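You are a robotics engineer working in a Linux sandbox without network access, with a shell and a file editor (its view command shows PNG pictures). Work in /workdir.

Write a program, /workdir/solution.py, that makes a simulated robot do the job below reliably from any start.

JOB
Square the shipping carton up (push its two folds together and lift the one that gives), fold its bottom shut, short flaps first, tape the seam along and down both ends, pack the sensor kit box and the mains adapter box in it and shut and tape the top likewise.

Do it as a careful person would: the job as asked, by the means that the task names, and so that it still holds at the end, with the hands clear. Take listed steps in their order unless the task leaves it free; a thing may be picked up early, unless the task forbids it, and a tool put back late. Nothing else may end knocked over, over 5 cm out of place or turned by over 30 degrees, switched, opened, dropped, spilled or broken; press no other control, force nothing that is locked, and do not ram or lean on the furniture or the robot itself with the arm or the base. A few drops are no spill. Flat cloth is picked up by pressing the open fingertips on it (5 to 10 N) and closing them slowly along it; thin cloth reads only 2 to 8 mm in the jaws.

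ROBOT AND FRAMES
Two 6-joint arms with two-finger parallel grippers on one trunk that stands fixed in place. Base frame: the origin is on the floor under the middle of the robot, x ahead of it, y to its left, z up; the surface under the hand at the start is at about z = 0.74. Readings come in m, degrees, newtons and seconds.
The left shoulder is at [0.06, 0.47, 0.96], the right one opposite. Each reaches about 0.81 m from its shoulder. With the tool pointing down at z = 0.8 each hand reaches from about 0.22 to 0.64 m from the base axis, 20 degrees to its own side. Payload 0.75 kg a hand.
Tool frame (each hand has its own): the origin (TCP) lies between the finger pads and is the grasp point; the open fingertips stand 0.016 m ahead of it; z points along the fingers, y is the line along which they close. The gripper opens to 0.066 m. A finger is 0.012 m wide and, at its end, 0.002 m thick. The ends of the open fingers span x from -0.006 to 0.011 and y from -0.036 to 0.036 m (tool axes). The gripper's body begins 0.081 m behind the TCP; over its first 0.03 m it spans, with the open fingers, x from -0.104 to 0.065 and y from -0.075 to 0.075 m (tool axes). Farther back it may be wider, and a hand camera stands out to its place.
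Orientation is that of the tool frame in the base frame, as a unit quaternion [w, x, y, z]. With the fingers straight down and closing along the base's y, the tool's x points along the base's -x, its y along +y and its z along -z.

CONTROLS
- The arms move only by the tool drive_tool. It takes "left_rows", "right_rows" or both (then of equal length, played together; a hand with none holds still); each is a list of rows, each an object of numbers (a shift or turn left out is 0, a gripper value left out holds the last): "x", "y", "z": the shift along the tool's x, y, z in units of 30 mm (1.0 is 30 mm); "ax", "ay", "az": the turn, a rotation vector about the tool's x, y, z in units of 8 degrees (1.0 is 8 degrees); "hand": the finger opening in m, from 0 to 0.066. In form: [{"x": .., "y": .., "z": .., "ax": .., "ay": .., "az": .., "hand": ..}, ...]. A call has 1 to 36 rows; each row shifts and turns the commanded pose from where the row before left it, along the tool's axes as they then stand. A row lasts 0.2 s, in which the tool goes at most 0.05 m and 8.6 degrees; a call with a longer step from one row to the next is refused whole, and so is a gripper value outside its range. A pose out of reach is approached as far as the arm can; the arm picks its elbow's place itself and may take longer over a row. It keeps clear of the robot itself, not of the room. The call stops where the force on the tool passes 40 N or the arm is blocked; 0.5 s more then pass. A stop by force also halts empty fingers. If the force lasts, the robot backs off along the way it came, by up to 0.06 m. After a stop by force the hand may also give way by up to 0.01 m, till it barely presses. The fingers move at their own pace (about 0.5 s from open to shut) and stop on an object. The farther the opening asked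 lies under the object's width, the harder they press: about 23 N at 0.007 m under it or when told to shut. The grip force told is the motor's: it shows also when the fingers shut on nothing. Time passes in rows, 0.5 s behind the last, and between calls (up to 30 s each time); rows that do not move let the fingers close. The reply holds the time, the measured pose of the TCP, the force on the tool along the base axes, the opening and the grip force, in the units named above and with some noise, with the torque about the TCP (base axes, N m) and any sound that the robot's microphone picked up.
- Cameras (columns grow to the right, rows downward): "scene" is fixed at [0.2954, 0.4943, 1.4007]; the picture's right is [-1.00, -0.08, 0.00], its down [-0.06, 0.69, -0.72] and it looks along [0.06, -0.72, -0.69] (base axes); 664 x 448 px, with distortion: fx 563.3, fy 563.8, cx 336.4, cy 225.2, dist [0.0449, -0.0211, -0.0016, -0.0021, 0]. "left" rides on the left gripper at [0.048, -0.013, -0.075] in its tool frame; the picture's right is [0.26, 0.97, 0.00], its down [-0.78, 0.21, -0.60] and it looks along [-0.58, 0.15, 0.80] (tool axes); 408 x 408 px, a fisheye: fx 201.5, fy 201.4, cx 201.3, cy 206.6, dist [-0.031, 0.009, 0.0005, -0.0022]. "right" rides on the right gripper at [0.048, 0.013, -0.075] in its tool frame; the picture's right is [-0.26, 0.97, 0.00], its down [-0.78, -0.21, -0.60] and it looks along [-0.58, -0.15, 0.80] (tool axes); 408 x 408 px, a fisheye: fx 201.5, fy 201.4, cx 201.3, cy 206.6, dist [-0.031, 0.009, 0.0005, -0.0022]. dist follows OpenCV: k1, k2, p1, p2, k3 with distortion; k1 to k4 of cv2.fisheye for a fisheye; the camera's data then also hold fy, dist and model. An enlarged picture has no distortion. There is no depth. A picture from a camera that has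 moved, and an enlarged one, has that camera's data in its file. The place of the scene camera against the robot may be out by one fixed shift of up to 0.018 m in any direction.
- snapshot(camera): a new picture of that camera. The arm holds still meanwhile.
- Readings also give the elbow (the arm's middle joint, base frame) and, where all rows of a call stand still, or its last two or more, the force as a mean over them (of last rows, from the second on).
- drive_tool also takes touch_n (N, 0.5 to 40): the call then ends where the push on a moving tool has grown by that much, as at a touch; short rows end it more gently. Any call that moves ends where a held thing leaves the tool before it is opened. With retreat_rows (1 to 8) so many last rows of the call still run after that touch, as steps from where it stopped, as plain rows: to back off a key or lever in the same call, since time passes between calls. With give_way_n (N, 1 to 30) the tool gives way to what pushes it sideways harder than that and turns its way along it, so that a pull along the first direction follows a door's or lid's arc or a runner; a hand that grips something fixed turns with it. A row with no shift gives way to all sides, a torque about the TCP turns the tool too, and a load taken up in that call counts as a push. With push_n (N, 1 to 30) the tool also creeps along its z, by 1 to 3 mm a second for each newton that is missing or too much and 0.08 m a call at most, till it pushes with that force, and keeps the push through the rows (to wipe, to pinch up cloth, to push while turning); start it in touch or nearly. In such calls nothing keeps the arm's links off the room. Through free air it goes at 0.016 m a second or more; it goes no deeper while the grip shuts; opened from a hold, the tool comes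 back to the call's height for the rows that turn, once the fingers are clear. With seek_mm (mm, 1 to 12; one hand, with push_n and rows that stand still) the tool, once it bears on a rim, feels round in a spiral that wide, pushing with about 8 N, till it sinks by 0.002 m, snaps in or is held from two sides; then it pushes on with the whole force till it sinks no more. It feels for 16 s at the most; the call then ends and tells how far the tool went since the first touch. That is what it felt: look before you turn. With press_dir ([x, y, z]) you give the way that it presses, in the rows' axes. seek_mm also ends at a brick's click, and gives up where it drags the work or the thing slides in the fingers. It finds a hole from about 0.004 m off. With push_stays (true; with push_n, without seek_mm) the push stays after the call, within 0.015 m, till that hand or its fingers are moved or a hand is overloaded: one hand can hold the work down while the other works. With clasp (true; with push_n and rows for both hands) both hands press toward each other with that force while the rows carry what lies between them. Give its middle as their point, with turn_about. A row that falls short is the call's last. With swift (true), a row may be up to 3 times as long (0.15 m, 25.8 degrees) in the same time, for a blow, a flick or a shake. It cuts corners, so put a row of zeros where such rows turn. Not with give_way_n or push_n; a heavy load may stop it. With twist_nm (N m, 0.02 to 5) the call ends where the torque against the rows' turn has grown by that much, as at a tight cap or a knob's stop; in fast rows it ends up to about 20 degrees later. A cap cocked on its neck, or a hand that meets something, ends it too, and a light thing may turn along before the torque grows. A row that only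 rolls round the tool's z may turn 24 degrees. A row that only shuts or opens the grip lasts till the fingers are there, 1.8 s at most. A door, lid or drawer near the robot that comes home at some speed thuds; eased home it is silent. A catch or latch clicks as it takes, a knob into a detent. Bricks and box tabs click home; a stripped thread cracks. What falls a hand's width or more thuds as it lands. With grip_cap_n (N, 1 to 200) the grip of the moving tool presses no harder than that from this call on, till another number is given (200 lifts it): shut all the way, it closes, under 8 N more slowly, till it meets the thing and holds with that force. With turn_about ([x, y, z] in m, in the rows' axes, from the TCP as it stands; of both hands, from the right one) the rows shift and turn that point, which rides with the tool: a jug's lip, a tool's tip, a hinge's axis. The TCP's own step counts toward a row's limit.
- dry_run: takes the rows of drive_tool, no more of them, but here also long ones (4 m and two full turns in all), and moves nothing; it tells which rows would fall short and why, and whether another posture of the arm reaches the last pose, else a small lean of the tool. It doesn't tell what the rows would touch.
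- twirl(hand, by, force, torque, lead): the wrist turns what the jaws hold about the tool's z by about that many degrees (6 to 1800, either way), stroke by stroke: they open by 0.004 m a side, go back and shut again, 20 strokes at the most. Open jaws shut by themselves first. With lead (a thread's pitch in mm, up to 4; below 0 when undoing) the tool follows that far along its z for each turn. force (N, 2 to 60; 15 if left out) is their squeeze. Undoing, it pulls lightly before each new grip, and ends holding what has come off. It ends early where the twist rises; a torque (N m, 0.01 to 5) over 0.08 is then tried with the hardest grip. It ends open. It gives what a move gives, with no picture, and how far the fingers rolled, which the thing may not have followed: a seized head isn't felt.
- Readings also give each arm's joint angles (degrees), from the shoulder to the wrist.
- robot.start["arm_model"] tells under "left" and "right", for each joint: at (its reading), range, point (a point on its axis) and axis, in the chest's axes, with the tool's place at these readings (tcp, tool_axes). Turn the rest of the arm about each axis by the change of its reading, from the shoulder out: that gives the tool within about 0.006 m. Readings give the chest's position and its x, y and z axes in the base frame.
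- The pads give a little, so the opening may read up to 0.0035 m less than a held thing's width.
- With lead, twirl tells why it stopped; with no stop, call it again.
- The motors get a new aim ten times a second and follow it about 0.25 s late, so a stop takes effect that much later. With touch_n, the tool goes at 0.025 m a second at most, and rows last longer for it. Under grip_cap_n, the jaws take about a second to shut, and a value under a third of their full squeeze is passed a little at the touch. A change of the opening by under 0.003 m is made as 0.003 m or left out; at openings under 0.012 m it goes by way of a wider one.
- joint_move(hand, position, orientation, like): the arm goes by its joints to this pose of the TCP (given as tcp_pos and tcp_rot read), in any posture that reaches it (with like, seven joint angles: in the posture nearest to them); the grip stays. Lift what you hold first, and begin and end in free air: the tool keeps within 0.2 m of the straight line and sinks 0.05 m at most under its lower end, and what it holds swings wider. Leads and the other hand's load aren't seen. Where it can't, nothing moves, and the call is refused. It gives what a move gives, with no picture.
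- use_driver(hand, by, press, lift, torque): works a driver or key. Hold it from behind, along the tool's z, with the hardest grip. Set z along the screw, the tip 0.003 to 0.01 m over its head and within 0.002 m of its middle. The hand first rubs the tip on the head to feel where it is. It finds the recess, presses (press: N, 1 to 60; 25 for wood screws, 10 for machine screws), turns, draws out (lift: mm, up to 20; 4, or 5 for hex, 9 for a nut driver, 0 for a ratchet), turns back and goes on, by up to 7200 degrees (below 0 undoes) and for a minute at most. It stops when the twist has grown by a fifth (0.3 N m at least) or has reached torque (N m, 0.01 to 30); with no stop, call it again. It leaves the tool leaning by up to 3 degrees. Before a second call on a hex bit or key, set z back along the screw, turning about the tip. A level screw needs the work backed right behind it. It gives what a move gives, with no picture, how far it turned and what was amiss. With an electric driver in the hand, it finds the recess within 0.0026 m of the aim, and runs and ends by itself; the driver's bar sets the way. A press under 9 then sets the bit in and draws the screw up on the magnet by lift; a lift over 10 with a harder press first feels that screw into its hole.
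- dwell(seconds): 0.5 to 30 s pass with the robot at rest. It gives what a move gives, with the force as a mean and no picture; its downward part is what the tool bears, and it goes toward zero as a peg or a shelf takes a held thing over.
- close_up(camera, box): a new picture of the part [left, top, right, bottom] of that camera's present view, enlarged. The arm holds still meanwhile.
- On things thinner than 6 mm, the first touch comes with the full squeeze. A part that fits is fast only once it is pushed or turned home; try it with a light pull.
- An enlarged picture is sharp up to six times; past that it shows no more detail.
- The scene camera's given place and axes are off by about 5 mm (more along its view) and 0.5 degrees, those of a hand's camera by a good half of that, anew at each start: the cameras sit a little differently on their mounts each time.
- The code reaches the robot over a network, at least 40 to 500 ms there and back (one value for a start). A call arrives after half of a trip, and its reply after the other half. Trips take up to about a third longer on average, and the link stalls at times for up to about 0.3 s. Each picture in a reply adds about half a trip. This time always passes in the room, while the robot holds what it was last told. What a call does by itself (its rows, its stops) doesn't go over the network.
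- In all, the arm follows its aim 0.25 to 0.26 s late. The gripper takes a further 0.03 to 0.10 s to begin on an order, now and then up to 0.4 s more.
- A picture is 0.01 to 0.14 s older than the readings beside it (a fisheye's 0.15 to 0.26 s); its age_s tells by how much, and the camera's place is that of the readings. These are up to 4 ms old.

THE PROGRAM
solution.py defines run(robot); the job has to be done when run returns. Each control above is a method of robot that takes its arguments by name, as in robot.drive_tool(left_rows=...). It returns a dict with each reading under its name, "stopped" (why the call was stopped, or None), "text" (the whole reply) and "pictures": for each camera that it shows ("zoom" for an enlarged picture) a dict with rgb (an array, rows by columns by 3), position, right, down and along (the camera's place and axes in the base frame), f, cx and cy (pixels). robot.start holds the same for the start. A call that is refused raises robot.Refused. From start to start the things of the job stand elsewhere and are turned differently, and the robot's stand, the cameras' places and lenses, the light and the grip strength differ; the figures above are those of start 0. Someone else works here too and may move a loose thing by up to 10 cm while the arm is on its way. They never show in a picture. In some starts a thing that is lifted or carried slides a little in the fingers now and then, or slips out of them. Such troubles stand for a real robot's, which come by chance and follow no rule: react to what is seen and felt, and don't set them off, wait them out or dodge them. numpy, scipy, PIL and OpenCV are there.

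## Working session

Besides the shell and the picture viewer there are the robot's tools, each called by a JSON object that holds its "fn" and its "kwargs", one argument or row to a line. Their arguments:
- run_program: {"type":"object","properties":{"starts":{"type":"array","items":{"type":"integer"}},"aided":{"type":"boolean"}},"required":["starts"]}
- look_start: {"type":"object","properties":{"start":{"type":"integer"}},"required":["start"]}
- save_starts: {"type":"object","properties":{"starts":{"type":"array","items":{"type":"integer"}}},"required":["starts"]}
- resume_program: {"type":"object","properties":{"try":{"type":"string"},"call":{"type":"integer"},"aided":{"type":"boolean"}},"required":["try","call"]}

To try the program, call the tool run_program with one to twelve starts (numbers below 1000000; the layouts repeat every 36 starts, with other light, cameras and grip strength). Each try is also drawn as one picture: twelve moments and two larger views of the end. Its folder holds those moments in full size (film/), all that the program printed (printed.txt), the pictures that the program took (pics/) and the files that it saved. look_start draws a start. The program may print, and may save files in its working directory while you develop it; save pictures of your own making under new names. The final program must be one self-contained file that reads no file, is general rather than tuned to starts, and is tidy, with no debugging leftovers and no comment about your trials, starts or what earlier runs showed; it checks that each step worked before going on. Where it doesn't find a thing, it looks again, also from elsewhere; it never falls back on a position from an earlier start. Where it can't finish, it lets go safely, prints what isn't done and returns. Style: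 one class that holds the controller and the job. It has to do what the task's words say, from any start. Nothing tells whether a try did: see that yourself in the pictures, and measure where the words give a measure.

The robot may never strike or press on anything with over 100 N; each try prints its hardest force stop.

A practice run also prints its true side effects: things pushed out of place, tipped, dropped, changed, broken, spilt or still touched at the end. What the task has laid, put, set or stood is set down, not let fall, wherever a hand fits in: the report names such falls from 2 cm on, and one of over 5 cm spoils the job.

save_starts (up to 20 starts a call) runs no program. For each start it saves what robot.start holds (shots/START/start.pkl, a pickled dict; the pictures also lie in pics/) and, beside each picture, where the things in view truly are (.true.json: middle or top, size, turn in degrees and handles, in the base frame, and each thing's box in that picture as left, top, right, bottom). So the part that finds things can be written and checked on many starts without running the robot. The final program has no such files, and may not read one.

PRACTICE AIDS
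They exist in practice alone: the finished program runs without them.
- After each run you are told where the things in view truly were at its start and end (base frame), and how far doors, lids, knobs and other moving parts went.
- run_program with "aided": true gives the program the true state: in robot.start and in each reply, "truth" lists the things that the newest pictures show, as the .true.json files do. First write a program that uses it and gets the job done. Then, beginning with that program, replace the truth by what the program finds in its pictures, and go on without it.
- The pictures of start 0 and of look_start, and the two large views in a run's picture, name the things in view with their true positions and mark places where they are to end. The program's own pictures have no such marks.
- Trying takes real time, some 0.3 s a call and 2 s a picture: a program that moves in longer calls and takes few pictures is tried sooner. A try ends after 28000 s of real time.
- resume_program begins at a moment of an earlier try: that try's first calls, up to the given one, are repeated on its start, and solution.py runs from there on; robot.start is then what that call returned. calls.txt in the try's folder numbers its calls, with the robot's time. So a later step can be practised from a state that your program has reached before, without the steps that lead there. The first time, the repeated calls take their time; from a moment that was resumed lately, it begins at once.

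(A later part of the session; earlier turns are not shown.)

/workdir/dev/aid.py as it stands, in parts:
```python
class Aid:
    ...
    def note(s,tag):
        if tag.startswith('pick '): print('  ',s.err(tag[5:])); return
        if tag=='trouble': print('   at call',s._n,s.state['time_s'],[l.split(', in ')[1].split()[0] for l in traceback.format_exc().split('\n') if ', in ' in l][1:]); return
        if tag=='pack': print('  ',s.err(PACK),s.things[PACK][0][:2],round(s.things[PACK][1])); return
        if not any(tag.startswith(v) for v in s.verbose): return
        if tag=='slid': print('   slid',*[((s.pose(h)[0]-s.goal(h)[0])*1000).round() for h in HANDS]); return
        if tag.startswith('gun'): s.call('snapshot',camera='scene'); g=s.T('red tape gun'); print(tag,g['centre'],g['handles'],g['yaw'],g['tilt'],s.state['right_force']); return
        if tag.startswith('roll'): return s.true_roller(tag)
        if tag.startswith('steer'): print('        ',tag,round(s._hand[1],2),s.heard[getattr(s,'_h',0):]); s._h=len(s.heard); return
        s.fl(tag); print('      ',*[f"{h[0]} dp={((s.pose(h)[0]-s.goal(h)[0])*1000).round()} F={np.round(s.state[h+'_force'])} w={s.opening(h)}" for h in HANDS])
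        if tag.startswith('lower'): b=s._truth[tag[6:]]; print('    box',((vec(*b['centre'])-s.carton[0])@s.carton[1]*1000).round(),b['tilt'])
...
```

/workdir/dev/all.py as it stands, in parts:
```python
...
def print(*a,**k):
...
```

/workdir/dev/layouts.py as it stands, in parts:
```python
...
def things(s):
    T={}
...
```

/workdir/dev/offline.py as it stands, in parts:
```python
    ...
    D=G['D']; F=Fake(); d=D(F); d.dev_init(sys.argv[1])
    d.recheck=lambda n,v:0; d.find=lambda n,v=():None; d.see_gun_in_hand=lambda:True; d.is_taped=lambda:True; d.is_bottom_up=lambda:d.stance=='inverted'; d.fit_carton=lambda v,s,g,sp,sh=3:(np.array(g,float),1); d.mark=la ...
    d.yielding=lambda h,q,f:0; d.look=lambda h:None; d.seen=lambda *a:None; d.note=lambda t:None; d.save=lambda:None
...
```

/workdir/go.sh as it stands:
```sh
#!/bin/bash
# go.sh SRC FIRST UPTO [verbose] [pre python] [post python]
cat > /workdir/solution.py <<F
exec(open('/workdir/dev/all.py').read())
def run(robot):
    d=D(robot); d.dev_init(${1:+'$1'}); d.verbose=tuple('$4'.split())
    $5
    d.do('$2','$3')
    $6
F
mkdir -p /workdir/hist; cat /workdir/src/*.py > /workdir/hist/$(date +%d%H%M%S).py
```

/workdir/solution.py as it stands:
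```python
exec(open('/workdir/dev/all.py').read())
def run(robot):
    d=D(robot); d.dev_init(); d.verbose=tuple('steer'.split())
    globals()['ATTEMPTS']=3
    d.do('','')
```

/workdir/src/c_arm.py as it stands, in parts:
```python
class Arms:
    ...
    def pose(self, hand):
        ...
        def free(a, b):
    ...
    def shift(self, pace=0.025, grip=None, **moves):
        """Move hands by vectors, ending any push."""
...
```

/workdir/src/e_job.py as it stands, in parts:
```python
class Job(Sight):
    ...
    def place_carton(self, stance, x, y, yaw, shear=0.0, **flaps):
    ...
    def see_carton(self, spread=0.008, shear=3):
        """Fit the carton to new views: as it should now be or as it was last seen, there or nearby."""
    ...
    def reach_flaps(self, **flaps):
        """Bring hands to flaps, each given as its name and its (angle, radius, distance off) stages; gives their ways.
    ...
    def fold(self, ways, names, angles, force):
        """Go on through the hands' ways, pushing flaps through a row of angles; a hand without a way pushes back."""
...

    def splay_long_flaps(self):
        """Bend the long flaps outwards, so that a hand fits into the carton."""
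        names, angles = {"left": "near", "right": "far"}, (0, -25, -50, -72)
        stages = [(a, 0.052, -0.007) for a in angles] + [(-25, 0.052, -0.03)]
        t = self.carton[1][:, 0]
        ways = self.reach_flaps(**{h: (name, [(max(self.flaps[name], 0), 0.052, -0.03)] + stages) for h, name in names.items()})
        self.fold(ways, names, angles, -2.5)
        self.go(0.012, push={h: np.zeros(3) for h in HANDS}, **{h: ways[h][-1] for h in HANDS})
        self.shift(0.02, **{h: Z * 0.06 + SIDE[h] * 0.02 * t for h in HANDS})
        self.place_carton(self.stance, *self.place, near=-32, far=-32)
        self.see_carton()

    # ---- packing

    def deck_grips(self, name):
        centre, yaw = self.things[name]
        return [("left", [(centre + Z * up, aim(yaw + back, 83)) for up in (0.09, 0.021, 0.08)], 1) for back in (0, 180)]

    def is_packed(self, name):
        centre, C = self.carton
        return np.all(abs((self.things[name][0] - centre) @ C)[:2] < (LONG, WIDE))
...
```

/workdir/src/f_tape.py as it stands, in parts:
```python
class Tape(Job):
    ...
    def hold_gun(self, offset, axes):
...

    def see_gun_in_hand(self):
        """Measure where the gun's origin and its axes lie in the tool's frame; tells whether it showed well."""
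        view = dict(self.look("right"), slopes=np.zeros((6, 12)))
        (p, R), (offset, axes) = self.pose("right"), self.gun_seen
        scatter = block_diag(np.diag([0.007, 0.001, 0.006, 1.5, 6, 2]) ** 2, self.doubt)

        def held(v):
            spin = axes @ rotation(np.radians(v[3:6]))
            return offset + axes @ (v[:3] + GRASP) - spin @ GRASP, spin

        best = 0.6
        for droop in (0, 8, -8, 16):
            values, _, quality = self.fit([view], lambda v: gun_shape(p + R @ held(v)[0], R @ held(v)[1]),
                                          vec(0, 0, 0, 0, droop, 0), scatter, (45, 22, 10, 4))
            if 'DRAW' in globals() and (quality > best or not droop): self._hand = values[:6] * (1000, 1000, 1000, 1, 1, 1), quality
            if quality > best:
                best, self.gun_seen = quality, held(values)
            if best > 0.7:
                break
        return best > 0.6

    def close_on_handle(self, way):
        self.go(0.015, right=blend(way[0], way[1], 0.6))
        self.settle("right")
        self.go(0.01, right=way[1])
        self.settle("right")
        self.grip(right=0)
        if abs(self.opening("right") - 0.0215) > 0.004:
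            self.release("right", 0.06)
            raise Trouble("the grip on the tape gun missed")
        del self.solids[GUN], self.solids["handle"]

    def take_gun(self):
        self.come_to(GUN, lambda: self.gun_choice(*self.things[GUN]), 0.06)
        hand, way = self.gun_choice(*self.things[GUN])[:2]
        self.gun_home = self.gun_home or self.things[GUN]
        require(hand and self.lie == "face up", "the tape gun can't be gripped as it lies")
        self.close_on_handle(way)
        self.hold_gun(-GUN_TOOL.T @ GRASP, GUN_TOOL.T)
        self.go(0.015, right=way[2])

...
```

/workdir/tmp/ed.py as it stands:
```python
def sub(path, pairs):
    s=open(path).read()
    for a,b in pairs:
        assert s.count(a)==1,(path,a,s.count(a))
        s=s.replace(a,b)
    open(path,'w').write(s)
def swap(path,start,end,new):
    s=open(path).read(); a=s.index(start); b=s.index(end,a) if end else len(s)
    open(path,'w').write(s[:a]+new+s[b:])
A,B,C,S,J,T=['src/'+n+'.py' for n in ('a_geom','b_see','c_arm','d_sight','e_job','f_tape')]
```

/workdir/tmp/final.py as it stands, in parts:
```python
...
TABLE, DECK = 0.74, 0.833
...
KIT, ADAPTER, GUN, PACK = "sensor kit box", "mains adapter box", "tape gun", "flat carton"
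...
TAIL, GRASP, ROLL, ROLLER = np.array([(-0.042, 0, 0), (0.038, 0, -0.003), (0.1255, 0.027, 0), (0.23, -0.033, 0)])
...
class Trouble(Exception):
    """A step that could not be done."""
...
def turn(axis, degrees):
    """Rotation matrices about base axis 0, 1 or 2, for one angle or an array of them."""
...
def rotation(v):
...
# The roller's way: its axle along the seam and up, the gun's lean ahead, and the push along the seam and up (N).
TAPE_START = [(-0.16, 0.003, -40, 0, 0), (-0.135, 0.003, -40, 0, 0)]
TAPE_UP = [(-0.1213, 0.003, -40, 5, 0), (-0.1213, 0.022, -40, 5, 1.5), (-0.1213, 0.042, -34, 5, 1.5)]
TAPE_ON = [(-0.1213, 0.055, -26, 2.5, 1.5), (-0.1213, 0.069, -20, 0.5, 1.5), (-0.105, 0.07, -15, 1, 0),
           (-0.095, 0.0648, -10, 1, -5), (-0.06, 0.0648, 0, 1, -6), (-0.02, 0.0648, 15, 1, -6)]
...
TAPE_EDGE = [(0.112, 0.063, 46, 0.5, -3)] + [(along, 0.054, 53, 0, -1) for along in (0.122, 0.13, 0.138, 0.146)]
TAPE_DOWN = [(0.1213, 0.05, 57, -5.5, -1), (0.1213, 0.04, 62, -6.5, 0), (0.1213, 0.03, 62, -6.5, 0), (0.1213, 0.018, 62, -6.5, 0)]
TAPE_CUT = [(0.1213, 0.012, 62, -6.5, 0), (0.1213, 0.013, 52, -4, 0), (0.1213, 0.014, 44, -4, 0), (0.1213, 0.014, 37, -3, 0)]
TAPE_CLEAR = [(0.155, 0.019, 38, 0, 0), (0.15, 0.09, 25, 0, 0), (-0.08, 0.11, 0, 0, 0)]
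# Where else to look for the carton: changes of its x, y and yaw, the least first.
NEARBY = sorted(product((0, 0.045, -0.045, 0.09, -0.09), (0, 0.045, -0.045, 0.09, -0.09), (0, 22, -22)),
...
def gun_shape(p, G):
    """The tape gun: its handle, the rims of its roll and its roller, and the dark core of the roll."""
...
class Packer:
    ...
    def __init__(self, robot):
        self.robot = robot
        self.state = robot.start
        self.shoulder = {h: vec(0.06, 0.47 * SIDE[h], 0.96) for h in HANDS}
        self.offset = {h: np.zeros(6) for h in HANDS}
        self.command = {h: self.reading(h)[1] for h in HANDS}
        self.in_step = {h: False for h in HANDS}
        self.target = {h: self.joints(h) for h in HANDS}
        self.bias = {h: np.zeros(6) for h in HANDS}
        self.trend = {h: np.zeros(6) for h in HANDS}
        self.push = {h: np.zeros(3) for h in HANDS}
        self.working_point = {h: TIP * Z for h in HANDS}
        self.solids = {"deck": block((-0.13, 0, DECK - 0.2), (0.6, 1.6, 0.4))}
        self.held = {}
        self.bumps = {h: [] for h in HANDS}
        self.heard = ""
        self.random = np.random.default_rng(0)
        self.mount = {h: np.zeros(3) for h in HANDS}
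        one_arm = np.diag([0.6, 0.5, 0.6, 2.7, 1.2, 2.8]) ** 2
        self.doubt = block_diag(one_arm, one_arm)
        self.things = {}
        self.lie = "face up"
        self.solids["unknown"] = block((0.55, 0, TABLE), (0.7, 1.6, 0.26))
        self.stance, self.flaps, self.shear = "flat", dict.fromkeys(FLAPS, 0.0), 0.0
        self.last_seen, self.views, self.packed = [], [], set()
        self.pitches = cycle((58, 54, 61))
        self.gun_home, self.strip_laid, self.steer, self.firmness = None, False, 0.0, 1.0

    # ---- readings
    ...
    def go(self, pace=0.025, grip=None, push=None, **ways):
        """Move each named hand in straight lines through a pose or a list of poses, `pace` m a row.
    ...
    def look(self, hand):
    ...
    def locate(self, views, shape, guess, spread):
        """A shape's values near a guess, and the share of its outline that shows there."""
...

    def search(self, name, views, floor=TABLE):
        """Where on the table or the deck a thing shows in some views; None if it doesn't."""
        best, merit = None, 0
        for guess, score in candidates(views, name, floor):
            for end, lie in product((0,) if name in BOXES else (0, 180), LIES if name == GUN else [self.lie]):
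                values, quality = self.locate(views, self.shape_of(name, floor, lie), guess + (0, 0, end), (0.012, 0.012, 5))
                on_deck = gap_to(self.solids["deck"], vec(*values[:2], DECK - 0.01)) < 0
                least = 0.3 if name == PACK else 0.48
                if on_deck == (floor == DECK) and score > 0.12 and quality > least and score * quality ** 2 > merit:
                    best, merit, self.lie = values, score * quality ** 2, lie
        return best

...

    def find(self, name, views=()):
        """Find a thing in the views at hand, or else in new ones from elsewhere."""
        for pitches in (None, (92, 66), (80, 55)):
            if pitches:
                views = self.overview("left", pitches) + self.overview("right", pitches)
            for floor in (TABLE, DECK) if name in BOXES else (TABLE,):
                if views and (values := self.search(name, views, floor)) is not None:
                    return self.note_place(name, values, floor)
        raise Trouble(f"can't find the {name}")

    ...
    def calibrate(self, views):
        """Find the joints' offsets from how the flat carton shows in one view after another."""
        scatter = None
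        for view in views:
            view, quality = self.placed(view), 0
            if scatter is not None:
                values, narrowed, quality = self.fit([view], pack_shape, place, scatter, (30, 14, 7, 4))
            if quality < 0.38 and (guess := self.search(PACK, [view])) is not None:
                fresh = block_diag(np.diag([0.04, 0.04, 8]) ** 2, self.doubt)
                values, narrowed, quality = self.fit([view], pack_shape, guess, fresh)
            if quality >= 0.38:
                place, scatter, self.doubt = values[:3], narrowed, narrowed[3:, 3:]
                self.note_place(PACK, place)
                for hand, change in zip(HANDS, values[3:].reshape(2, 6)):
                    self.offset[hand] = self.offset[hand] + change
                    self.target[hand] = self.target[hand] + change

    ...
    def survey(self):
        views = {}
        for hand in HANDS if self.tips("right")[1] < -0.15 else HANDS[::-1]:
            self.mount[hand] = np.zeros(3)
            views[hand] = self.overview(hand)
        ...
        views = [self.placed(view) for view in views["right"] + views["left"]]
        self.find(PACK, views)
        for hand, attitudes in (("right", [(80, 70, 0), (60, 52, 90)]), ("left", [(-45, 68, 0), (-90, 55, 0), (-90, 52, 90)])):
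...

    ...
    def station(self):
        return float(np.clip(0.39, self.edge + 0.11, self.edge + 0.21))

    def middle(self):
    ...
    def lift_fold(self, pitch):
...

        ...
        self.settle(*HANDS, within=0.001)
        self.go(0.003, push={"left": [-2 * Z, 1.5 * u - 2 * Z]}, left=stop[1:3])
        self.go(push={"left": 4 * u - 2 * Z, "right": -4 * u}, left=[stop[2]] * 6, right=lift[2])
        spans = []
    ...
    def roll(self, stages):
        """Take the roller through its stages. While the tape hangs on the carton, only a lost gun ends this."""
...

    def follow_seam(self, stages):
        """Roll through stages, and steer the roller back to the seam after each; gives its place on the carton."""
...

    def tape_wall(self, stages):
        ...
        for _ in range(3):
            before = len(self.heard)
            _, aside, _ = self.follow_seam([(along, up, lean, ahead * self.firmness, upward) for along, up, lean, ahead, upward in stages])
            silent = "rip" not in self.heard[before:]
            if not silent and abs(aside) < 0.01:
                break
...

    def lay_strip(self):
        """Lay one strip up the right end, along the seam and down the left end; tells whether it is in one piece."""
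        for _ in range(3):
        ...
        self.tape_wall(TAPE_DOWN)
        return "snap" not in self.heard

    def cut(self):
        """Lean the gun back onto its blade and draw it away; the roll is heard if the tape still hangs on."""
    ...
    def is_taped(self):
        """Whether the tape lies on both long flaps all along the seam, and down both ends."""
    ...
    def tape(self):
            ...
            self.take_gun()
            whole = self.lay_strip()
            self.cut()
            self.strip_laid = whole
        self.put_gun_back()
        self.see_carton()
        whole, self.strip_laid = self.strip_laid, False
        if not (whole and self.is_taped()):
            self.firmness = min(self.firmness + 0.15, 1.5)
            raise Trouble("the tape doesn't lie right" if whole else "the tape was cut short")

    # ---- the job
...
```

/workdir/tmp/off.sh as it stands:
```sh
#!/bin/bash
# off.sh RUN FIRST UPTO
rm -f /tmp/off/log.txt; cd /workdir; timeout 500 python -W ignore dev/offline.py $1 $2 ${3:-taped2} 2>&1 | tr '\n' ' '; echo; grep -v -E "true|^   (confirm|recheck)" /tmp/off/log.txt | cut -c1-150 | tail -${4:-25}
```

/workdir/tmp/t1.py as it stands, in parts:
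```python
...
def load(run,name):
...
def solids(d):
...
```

```bash
cd /workdir; cat > tmp/e.py <<'E'
from ed import *
swap(J,"    def splay_long_flaps(self):","    # ---- packing",'''    def splay_long_flaps(self):
        """Bend each long flap outwards, so that a hand fits into the carton; the other hand holds it from inside."""
        names, angles = {"left": "near", "right": "far"}, (0, -25, -50, -72)
        stages = [(a, 0.052, -0.007) for a in angles] + [(-20, 0.052, -0.03), (0, 0.02, -0.025), (0, -0.008, -0.01)]
        ways = self.reach_flaps(**{h: (name, [(max(self.flaps[name], 0), 0.052, -0.03)] + stages) for h, name in names.items()})
        for hand, mate in (HANDS[::-1], HANDS):
            self.go(0.01, **{hand: ways[hand][1], mate: ways[mate][-2:]})
            self.fold({hand: ways[hand]}, names, angles, -3)
            self.go(0.012, push={h: np.zeros(3) for h in HANDS}, **{hand: ways[hand][-3], mate: ways[mate][-2:-4:-1]})
        self.shift(0.02, **{h: Z * 0.06 + SIDE[h] * 0.02 * self.carton[1][:, 0] for h in HANDS})
        self.place_carton(self.stance, *self.place, near=-32, far=-32)
        self.see_carton()

''')
swap(T,"    def see_gun_in_hand(self):","    def close_on_handle",'''    def see_gun_in_hand(self):
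        """Measure where the gun's origin and its axes lie in the tool's frame; tells whether it showed well."""
        view, (p, R) = dict(self.look("right"), slopes=np.zeros((6, 12))), self.pose("right")
        scatter = block_diag(np.diag([0.007, 0.001, 0.006, 1.5, 6, 2]) ** 2, self.doubt)

        def held(v):
            spin = axes @ rotation(np.radians(v[3:6]))
            return offset + axes @ (v[:3] + GRASP) - spin @ GRASP, spin

        best = 0.6
        for droop, (offset, axes) in product((0, 8, -8, 16), (self.gun_seen, self.gun_in_hand)):
            values, _, quality = self.fit([view], lambda v: gun_shape(p + R @ held(v)[0], R @ held(v)[1]),
                                          vec(0, 0, 0, 0, droop, 0), scatter, (45, 22, 10, 4))
            if 'DRAW' in globals() and (quality > best or not droop and best == 0.6): self._hand = values[:6] * (1000, 1000, 1000, 1, 1, 1), quality
            if quality > best:
                best, self.gun_seen = quality, held(values)
            if best > 0.7:
                break
        return best > 0.6

''')
sub(T,[('''        self.close_on_handle(way)
        self.hold_gun(-GUN_TOOL.T @ GRASP, GUN_TOOL.T)
''','''        self.close_on_handle([(p + error, R) for error in [self.handle_error()] for p, R in way])
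        self.hold_gun(-GUN_TOOL.T @ GRASP, GUN_TOOL.T)
'''),
('''    def take_gun(self):''','''    def handle_error(self):
        """How far the handle shows from its noted place when the gun's height and tilt are left free."""
        centre, yaw = self.things[GUN]

        def lying(v):
            return centre + v[:3], turn(2, yaw) @ rotation(np.radians(v[3:]))

        values, quality = self.locate([self.look("right")], lambda v: gun_shape(*lying(v)), np.zeros(6), (0.01, 0.01, 0.008, 2, 2, 3))
        origin, G = lying(values)
        if 'DRAW' in globals(): print('   handle', ((origin + (G - turn(2, yaw)) @ GRASP - centre) * 1000).round(), round(quality, 2))
        return (origin - centre + (G - turn(2, yaw)) @ GRASP) * (quality > 0.65)

    def take_gun(self):''')])
sub(T,[("        self.close_on_handle([(p + error, R) for error in [self.handle_error()] for p, R in way])\n","        error = self.handle_error()\n        self.close_on_handle([(p + error, R) for p, R in way])\n")])
E
PYTHONPATH=tmp python tmp/e.py
./go.sh 111_start10 popped popped "pop" "globals()['ATTEMPTS']=1; d.line_up_pack=lambda p:None; d.pitches=cycle([58]); pl=d.play; d.play=lambda *a,**k:(pl(*a,**k),d.show(''))" "d.show('end'); d.fl('end')"
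```

```text
(no output)
```

{"fn": "resume_program", "kwargs": {
  "try": "111_start10",
  "call": 91,
  "aided": true
}}

```text
start 10: the program ran to its end; ended at 261 s after 45 calls; force stops 0; side effects: pk node is still touched; pk adapter is still touched; picture: runs/112_start10/film.png
truly, at the start (base frame, m): shipping carton middle [0.462, -0.032, 0.742], turned -83.0 degrees; sensor kit box middle [0.616, 0.174, 0.76], turned 36.0 degrees; shipping carton inside top [0.418, -0.037, 0.818], turned -83.0 degrees; mains adapter box middle [0.454, 0.146, 0.76], turned 169.0 degrees; shipping carton left bottom flap middle [0.375, -0.012, 0.748], turned to 0.0 degrees (shut 90.0, open 0.0); shipping carton front bottom flap middle [0.374, -0.042, 0.742], turned to 0.0 degrees (shut 90.0, open 0.0); shipping carton back bottom flap middle [0.392, -0.191, 0.751], turned to 0.0 degrees (shut 90.0, open 0.0); burnt power module middle [0.391, 0.94, 0.749], turned -84.0 degrees; green patch lead middle [0.363, 0.53, 0.743]; shipping carton left wall middle [0.459, -0.002, 0.748], turned to 2.0 degrees (shut 90.0, open 0.0); green patch plug middle [0.472, 0.554, 0.746], turned -90.0 degrees; shipping carton back wall middle [0.48, -0.181, 0.751], turned to 178.0 degrees (shut 90.0, open 0.0); long thumb nut middle [0.39, 1.056, 0.797], turned -90.0 degrees; green patch plug middle [0.472, 0.506, 0.746], turned -90.0 degrees; shipping carton left top flap middle [0.543, 0.008, 0.748], turned to 0.0 degrees (shut 90.0, open 0.0); shipping carton front top flap middle [0.551, -0.022, 0.742], turned to 0.0 degrees (shut 90.0, open 0.0)
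truly, at the end (base frame, m): shipping carton middle [0.375, -0.008, 0.742], turned -92.0 degrees; sensor kit box middle [0.094, -0.047, 0.853], turned -60.0 degrees; mains adapter box middle [0.095, 0.082, 0.853], turned 149.0 degrees; shipping carton back bottom flap middle [0.285, -0.044, 0.89], turned to 0.0 degrees (shut 90.0, open 0.0); shipping carton back wall middle [0.374, -0.047, 0.89], turned to 105.1 degrees (shut 90.0, open 0.0); shipping carton right bottom flap middle [0.286, -0.131, 0.815], turned to 0.0 degrees (shut 90.0, open 0.0); shipping carton left bottom flap middle [0.294, 0.082, 0.817], turned to 0.0 degrees (shut 90.0, open 0.0); shipping carton right wall middle [0.371, -0.134, 0.816], turned to 74.9 degrees (shut 90.0, open 0.0); shipping carton left wall middle [0.378, 0.079, 0.817], turned to 74.9 degrees (shut 90.0, open 0.0); shipping carton back top flap middle [0.463, -0.05, 0.89], turned to 0.0 degrees (shut 90.0, open 0.0); shipping carton right top flap middle [0.456, -0.137, 0.815], turned to 0.0 degrees (shut 90.0, open 0.0); shipping carton left top flap middle [0.463, 0.076, 0.817], turned to 0.0 degrees (shut 90.0, open 0.0); shipping carton front bottom flap middle [0.287, -0.005, 0.742], turned to 0.0 degrees (shut 90.0, open 0.0); blue patch lead middle [0.363, 0.322, 0.743]; blue patch plug middle [0.472, 0.298, 0.746], turned -90.0 degrees; red tape gun middle [0.492, -0.351, 0.769], turned 8.0 degrees
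truly, parts that move: shipping carton left bottom flap turns from 90 (shut) to 0 (open) degrees: 0 at the start, 0 to 0 on the way, 0 at the end; shipping carton front bottom flap turns from 90 (shut) to 0 (open) degrees: 0 at the start, 0 to 0 on the way, 0 at the end; shipping carton back bottom flap turns from 90 (shut) to 0 (open) degrees: 0 at the start, 0 to 0 on the way, 0 at the end; shipping carton left wall turns from 90 (shut) to 0 (open) degrees: 2 at the start, 2 to 130.1 on the way, 74.9 at the end; shipping carton back wall turns from 90 (shut) to 0 (open) degrees: 178 at the start, 49.9 to 178 on the way, 105.1 at the end; shipping carton left top flap turns from 90 (shut) to 0 (open) degrees: 0 at the start, 0 to 0 on the way, 0 at the end; shipping carton front top flap turns from 90 (shut) to 0 (open) degrees: 0 at the start, 0 to 0.4 on the way, 0.4 at the end; shipping carton back top flap turns from 90 (shut) to 0 (open) degrees: 0 at the start, 0 to 0 on the way, 0 at the end
```

```bash
cd /workdir; cut -c1-140 runs/112_start10/log.txt | head -44
```

```text
restored 111_start10 lined 190.7 191.1 3.9
== MARK lined call 91 t=191.1 real=0
[92]  l tip=[0.299 0.362 1.059] dp=[-1.  2. -1.] F=[ 2. -2.  2.] w=0.0 q=[ 28. -24. 112.  -5.  84.  29.]
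[92]  r tip=[ 0.365 -0.239  0.797] dp=[-1. -1. -3.] F=[1. 1. 2.] w=0.03 q=[  21.   19.  126.   55.   37. -114.]
[93]  l tip=[0.299 0.362 1.059] dp=[-1.  2. -1.] F=[ 2. -2.  0.] w=0.0 q=[ 28. -24. 112.  -5.  84.  29.]
[93]  r tip=[ 0.366 -0.238  0.799] dp=[-1. -0. -1.] F=[ 5.  3. -3.] w=0.03 q=[  21.   19.  126.   55.   37. -114.]
[94]  l tip=[0.367 0.154 0.794] dp=[-2.  1. -6.] F=[ 1. -1.  2.] w=0.0 q=[ 27.  28. 121.  83.  42. -44.]
[94]  r tip=[ 0.366 -0.238  0.799] dp=[-1. -1. -1.] F=[ 4.  1. -3.] w=0.03 q=[  21.   19.  126.   55.   37. -114.]
[95]  l tip=[0.37  0.154 0.796] dp=[-0.  0. -4.] F=[ 4. -3. -4.] w=0.0 q=[ 27.  28. 121.  84.  42. -45.]
[95]  r tip=[ 0.366 -0.238  0.799] dp=[-1. -1. -1.] F=[ 4.  2. -3.] w=0.03 q=[  21.   19.  126.   55.   37. -114.]
[96]  l tip=[0.369 0.153 0.8  ] dp=[-1. -0. -0.] F=[ 2. -1. -4.] w=0.0 q=[ 27.  27. 121.  84.  42. -45.]
[96]  r tip=[ 0.366 -0.239  0.799] dp=[-1. -1. -1.] F=[ 3.  1. -2.] w=0.03 q=[  21.   19.  126.   55.   37. -114.]
[97]  l tip=[0.37  0.154 0.754] dp=[0. 1. 1.] F=[-4.  2.  4.] w=0.0 q=[ 27.  35. 120.  91.  42. -55.]
[97]  r tip=[ 0.364 -0.24   0.756] dp=[-2. -2. -2.] F=[-3. -1.  2.] w=0.03 q=[  21.   26.  126.   64.   33. -125.]
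[98]  l tip=[0.37  0.155 0.743] dp=[0. 2. 4.] F=[-9. 10. 20.] w=0.0 q=[ 26.  37. 120.  93.  42. -59.]
[98]  r tip=[ 0.366 -0.24   0.746] dp=[-1. -2.  2.] F=[-12.  -8.  22.] w=0.0284 q=[  21.   28.  126.   67.   33. -129.]
[99]  l tip=[0.371 0.155 0.744] dp=[ 1.  2. -0.] F=[ 3. -1. -4.] w=0.0 q=[ 26.  37. 120.  93.  42. -58.]
[99]  r tip=[ 0.365 -0.24   0.746] dp=[-2. -2. -1.] F=[-3. -2. -1.] w=0.0296 q=[  21.   28.  126.   67.   33. -128.]
[100]  l tip=[0.369 0.155 0.744] dp=[-0.  1.  0.] F=[-1.  1. -2.] w=0.0 q=[ 26.  37. 120.  93.  42. -57.]
[100]  r tip=[ 0.368 -0.237  0.747] dp=[ 1.  1. -1.] F=[-1. -1. -2.] w=0.03 q=[  21.   28.  125.   67.   32. -128.]
[101]  l tip=[0.37  0.151 0.745] dp=[-0. -2.  1.] F=[-2.  2. -1.] w=0.0 q=[ 27.  37. 119.  93.  42. -57.]
[101]  r tip=[ 0.366 -0.235  0.749] dp=[-1.  3.  1.] F=[-2.  0. -3.] w=0.03 q=[  21.   28.  125.   67.   33. -129.]
[102]  l tip=[0.37  0.151 0.746] dp=[ 0. -3.  2.] F=[ 0. -0.  0.] w=0.0 q=[ 27.  37. 119.  93.  42. -58.]
[102]  r tip=[ 0.369 -0.238  0.748] dp=[ 2. -0.  1.] F=[ 2.  1. -3.] w=0.03 q=[  21.   28.  125.   67.   32. -129.]
[103]  l tip=[0.37  0.152 0.746] dp=[-0. -1.  1.] F=[ 1. -1.  2.] w=0.0 q=[ 27.  37. 119.  93.  42. -58.]
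[103]  r tip=[ 0.368 -0.239  0.748] dp=[ 1. -1.  0.] F=[ 2.  1. -4.] w=0.03 q=[  21.   28.  125.   67.   32. -128.]
[104]  l tip=[0.379 0.141 0.743] dp=[ 9. 13. -1.] F=[-5. 16. 15.] w=0.0 q=[ 28.  38. 117.  95.  40. -55.]
[104]  r tip=[ 0.367 -0.239  0.748] dp=[ 1. -1.  0.] F=[ 2.  1. -2.] w=0.03 q=[  21.   28.  125.   67.   32. -128.]
[105]  l tip=[0.368 0.127 0.743] dp=[-2. -1. -1.] F=[-3.  6.  5.] w=0.0 q=[ 31.  38. 117.  95.  40. -55.]
[105]  r tip=[ 0.362 -0.234  0.748] dp=[-4.  3.  1.] F=[ 2. -3. -2.] w=0.03 q=[  22.   28.  125.   66.   33. -128.]
[106]  l tip=[0.366 0.126 0.743] dp=[-3. -2. -1.] F=[-4. 11.  8.] w=0.0 q=[ 31.  38. 117.  94.  41. -55.]
[106]  r tip=[ 0.361 -0.234  0.77 ] dp=[-5.  1. -3.] F=[ 3. -7. -3.] w=0.03 q=[  22.   23.  126.   61.   34. -121.]
[107] pop 11 0.361 0.145 wall 2 l0 r-99 f0 b0 c=[0. 0. 0.] yaw=0 tilt=4       l dp=[-3. -2. -1.] F=[-4. 11.  8.] w=0.0 r dp=[-5.  1. -3.] F=
[108]  l tip=[0.366 0.126 0.743] dp=[-4. -2. -1.] F=[-2. 13.  5.] w=0.0 q=[ 31.  38. 117.  94.  41. -55.]
[108]  r tip=[ 0.36  -0.234  0.77 ] dp=[-7.  1. -3.] F=[  2. -12.  -2.] w=0.03 q=[  22.   23.  126.   61.   35. -120.]
[109] pop 11 0.361 0.145 wall 10 l0 r-99 f0 b0 c=[0. 0. 0.] yaw=0 tilt=4       l dp=[-4. -2. -1.] F=[-2. 13.  5.] w=0.0 r dp=[-7.  1. -3.] F
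[110]  l tip=[0.366 0.126 0.743] dp=[-4. -3. -2.] F=[-2. 20.  6.] w=0.0 q=[ 31.  38. 117.  94.  41. -55.]
[110]  r tip=[ 0.359 -0.233  0.771] dp=[-8.  1. -2.] F=[  1. -17.  -1.] w=0.03 q=[  22.   23.  126.   61.   35. -120.]
[111] pop 11 0.360 0.144 wall 11 l0 r-99 f0 b0 c=[0. 0. 0.] yaw=0 tilt=4       l dp=[-4. -3. -2.] F=[-2. 20.  6.] w=0.0 r dp=[-8.  1. -2.] F
[112]  l tip=[0.366 0.126 0.743] dp=[-3. -3. -1.] F=[-1. 15.  5.] w=0.0 q=[ 31.  38. 117.  94.  41. -55.]
[112]  r tip=[ 0.361 -0.222  0.806] dp=[-6.  1. -3.] F=[ -0. -14.   1.] w=0.03 q=[ 27.  17. 122.  42.  36. -96.]
[113] pop 25 0.354 0.144 wall 25 l0 r0 f0 b0 c=[0. 0. 0.] yaw=0 tilt=4       l dp=[-3. -3. -1.] F=[-1. 15.  5.] w=0.0 r dp=[-6.  1. -3.] F=[
[114]  l tip=[0.366 0.125 0.743] dp=[-3. -3. -1.] F=[-0. 12.  6.] w=0.0 q=[ 31.  38. 117.  95.  41. -55.]
[114]  r tip=[ 0.361 -0.202  0.839] dp=[-6. -1. -4.] F=[ -1. -11.   2.] w=0.03 q=[ 33.  15. 115.  24.  43. -73.]
```

```bash
cd /workdir; cat dev/layouts.py | head -30; ls tmp/*.sh; cat > tmp/t.py <<'E'
exec(open('tmp/t1.py').read())
seen={}
for f in sorted(glob.glob('runs/1[01]*_start*/marks.pkl')):
    try: M=pickle.load(open(f,'rb'))
    except Exception: continue
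    if not M: continue
    d=pickle.loads(M[min(M)]['d']); s=int(f.split('start')[1].split('/')[0])
    fr=[(v[0][0]-v[1][0]) for k,v in d['solids'].items() if k.startswith('clutter') and 0.05<v[0][1]<0.4]
    seen[s]=(round(d['edge'],3),round(min(fr),3))
print(sorted(seen.items()))
E
python -W ignore tmp/t.py | sed 's/np.float64//g'
```

```text
import json,glob,numpy as np,cv2,sys
sys.path.insert(0,'/workdir/dev')
def things(s):
    T={}
    for f in sorted(glob.glob(f'/workdir/shots/{s}/pics/*.true.json')):
        d=json.load(open(f)); d=d if isinstance(d,list) else d.get('things',d)
        for t in d: T.setdefault(t['name'],t)
    return T
if __name__=='__main__':
    names={}
    for s in range(36):
        T=things(s)
        for k in T: names.setdefault(k,[]).append(s)
    for k,v in names.items():
        if 'carton' in k and 'leaflet' not in k: continue
        t=things(v[0])[k]; print(k,len(v),{a:b for a,b in t.items() if a in('centre','size','yaw','foot_top_z','top_z','tilt')})
tmp/off.sh
tmp/sum.sh
[(0, ((0.2), (0.515))), (1, ((0.205), (0.53))), (2, ((0.2), (0.515))), (3, ((0.2), (0.51))), (4, ((0.255), (0.57))), (5, ((0.255), (0.56))), (7, ((0.25), (0.565))), (8, ((0.2), (0.515))), (10, ((0.255), (0.575))), (11, ((0.19), (0.51))), (12, ((0.2), (0.515))), (13, ((0.2), (0.51))), (14, ((0.255), (0.575))), (15, ((0.25), (0.565))), (16, ((0.17), (0.465))), (17, ((0.2), (0.52))), (18, ((0.2), (0.505))), (19, ((0.245), (0.565))), (24, ((0.195), (0.5))), (27, ((0.305), (0.61))), (28, ((0.25), (0.56))), (30, ((0.2), (0.505)))]
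```

```bash
cd /workdir; cat > tmp/e.py <<'E'
from ed import *
sub(J,[('''        return float(np.clip(0.39, self.edge + 0.11, self.edge + 0.21))
''','''        """How far ahead the carton is worked on: clear of the table's edge and of what stands at the back left."""
        fronts = [centre[0] - half[0] for name, (centre, half, _) in self.solids.items() if "clutter" in name and 0.05 < centre[1] < 0.4]
        return max(min([0.5, *fronts]) - 0.11, self.edge + 0.11)
'''),
('''        self.go(0.003, push={"left": [-2 * Z, 1.5 * u - 2 * Z]}, left=stop[1:3])
''','''        self.go(0.003, push={"left": 3.5 * u - 2 * Z}, left=[stop[1], *stop[1:3]])
''')])
sub(S,[('''    def search(self, name, views, floor=TABLE):''','''    def search(self, name, views, floor=TABLE, enough=0.48):'''),
('''                least = 0.3 if name == PACK else 0.48
''',''),("quality > least and","quality > enough and"),
("def find(self, name, views=()):","def find(self, name, views=(), enough=0.48):"),
("self.search(name, views, floor)) is","self.search(name, views, floor, enough)) is"),
("self.search(PACK, [view]))","self.search(PACK, [view], enough=0.3))"),
("self.find(PACK, views)","self.find(PACK, views, 0.3)")])
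swap(A,"TAPE_START =","TAPE_ON =",'''TAPE_START = [(-0.16, 0.012, -40, 0, 0), (-0.135, 0.012, -40, 0, 0)]
TAPE_UP = [(-0.1213, 0.012, -40, 5, 0), (-0.1213, 0.027, -40, 5, 1.5), (-0.1213, 0.043, -34, 5, 1.5)]
''')
swap(A,"TAPE_DOWN =","# Where else",'''TAPE_DOWN = [(0.1213, 0.05, 57, -5.5, -1), (0.1213, 0.04, 62, -6.5, 0), (0.1213, 0.028, 62, -6.5, 0)]
TAPE_CUT = [(0.1213, 0.022, 62, -6.5, 0), (0.1213, 0.023, 52, -4, 0), (0.1213, 0.024, 44, -4, 0), (0.1213, 0.024, 37, -3, 0)]
TAPE_CLEAR = [(0.155, 0.029, 38, 0, 0), (0.15, 0.09, 25, 0, 0), (-0.08, 0.11, 0, 0, 0)]
''')
swap(T,"    def follow_seam(self, stages):","    def lay_strip",'''    def roller_place(self):
        """Where the roller last showed: along the seam, beside it, and above the carton's middle."""
        (offset, axes), (p, R) = self.gun_seen, self.pose("right")
        return (p + R @ (offset + axes @ ROLLER) - self.carton[0]) @ self.carton[1]

    def follow_seam(self, stages):
        """Roll through stages, and steer the roller back to the seam after each; gives its place on the carton."""
        for stage in stages:
            before = self.roller_place()[2]
            self.roll([stage])
            seen = self.see_gun_in_hand()
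            along, aside, up = self.roller_place()
            self.steer = np.clip(self.steer - 0.6 * aside * seen, -0.016, 0.016)
            self.note(f"steer {along * 1000:.0f} {aside * 1000:.0f} {up * 1000:.0f} > {self.steer * 1000:.0f} |")
            if min(before, up) < 0.005:  # Halfway down a wall, a break does no harm.
                self.heard = self.heard.replace("snap", "") if along < 0 else self.heard
            if along < stage[0] - 0.045:
                self.roll([(along, 0.1, stage[2] / 2, 0, 0), TAPE_CLEAR[-1]])
                raise Trouble("the roller is stuck")
        return along, aside, up

    def tape_wall(self, stages):
        """Roll along an end wall; ease off and do it again while the roll stays silent or the roller ends beside the seam."""
        steer, (first, height, tilt, _, _) = self.steer, stages[0]
        for again in range(3):
            if again:
                self.steer = steer
                self.follow_seam([(1.1 * first, height, tilt, 0, 0)])
            before = len(self.heard)
            _, aside, _ = self.follow_seam([(along, up, lean, ahead * self.firmness, upward) for along, up, lean, ahead, upward in stages])
            silent = "rip" not in self.heard[before:]
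            if not silent and abs(aside) < 0.01:
                break
            self.firmness = np.clip(self.firmness + (0.2 if abs(aside) < 0.01 else -0.15), 0.7, 1.5)

''')
sub(T,[('''            before = self.roller_place()[2]
            self.roll([stage])
''','''            before = self.roller_place()[2]
            self.heard = ""
            self.roll([stage])
'''),
('''            if min(before, up) < 0.005:  # Halfway down a wall, a break does no harm.
                self.heard = self.heard.replace("snap", "") if along < 0 else self.heard
''','''            self.rips += self.heard.count("rip")
            self.torn |= "snap" in self.heard and min(before, up) > 0.005
'''),
("before = len(self.heard)","before = self.rips"),('''            silent = "rip" not in self.heard[before:]
            if not silent and abs(aside) < 0.01:''','''            if self.rips > before and abs(aside) < 0.01:'''),
('''        self.heard = ""
        self.tape_wall(TAPE_UP)''','''        self.torn = False
        self.tape_wall(TAPE_UP)'''),
('''        return "snap" not in self.heard
''',''),
('''and down the left end; tells whether it is in one piece."""''','''and down the left end."""'''),
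('''            whole = self.lay_strip()
            self.cut()
            self.strip_laid = whole
''','''            self.lay_strip()
            self.cut()
            self.strip_laid = True
'''),
('''        whole, self.strip_laid = self.strip_laid, False
        if not (whole and self.is_taped()):
            self.firmness = min(self.firmness + 0.15, 1.5)
            raise Trouble("the tape doesn't lie right" if whole else "the tape was cut short")
''','''        self.strip_laid = False
        if self.torn or not self.is_taped():
            self.firmness = min(self.firmness + 0.15, 1.5)
            raise Trouble("the tape broke on the way" if self.torn else "the tape doesn't lie right")
''')])
sub(J,[('''        self.gun_home, self.strip_laid, self.steer, self.firmness = None, False, 0.0, 1.0
''','''        self.gun_home, self.steer, self.firmness = None, 0.0, 1.0
        self.strip_laid, self.torn, self.rips = False, False, 0
''')])
sub('dev/aid.py',[("s.heard[getattr(s,'_h',0):]); s._h=len(s.heard); return\n        s.fl","s.heard); return\n        s.fl")])
E
PYTHONPATH=tmp python tmp/e.py; ./go.sh "" "" ""; for r in 111_start16 111_start4; do tmp/off.sh $r parkK taped2 5 | sed 's/NEAR -\?[0-9]* ([^)]*), np.int64(17)) \[[^]]*\]//g' | tr -s ' '; done; python build.py tmp/final.py
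```

```text
mark parkA 138 mark parkA 138 mark parkK 138 mark lined 163 mark popped 216 mark stood 258 mark short 284 mark shut1 350 mark carried 374 
 File "/workdir/src/d_sight.py", line 56, in fit
 slopes = block_diag(np.eye(n), np.vstack([view["slopes"] for view in views]))
 ~~~~^^^^^^^^^^
TypeError: 'NoneType' object is not subscriptable

mark parkA 114 mark parkA 114 mark parkK 114 mark lined 140 mark popped 192 mark stood 233 mark short 259 mark shut1 325 mark carried 349 
 File "/workdir/src/d_sight.py", line 56, in fit
 slopes = block_diag(np.eye(n), np.vstack([view["slopes"] for view in views]))
 ~~~~^^^^^^^^^^
TypeError: 'NoneType' object is not subscriptable

1877 lines; longest 144
```

```bash
cd /workdir; sed -i "s/d.is_taped=lambda:True;/d.is_taped=lambda:True; d.handle_error=lambda:np.zeros(3);/" dev/offline.py; for r in 111_start16 111_start4; do tmp/off.sh $r parkK taped2 5 | sed 's/NEAR -\?[0-9]* ([^)]*), np.int64(17)) \[[^]]*\]//g' | tr -s ' '; done; ./go.sh "" "" "" "steer" "globals()['ATTEMPTS']=3"
```

```text
mark parkA 138 mark parkA 138 mark parkK 138 mark lined 163 mark popped 216 mark stood 258 mark short 284 mark shut1 350 mark carried 374 NEAR 2 (np.int64(12), np.int64(4)) ['lay_strip', 'tape'] mark mid 451 mark laid 467 mark taped1 515 mark flipped 589 mark A 695 mark K 736 mark near 798 mark shut2 834 mark carried 871 NEAR 2 (np.int64(12), np.int64(4)) ['lay_strip', 'tape'] mark mid 948 mark laid 964 mark taped2 1011 
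 station [ 0.38 -0.135 127. ] 8.0
 station [ 0.355 -0.175 127. ] 4.7
 station [ 0.38 -0.175 127. ] 6.6
 station [ 0.33 -0.175 127. ] 2.6
 station [ 0.355 -0.175 122. ] 8
mark parkA 114 mark parkA 114 mark parkK 114 mark lined 140 mark popped 192 mark stood 233 mark short 259 mark shut1 325 mark carried 349 mark mid 421 mark laid 438 mark taped1 488 mark flipped 559 mark A 637 mark K 680 mark near 743 mark shut2 778 mark carried 805 NEAR 2 (np.int64(12), np.int64(4)) ['lay_strip', 'tape'] mark mid 882 mark laid 899 mark taped2 949 
 let up near 59 -3
 station [ 0.39 -0.155 127. ] 8
 let up near 60 1
 let up far 61 -4
 station [ 0.39 -0.155 127. ] 8
```

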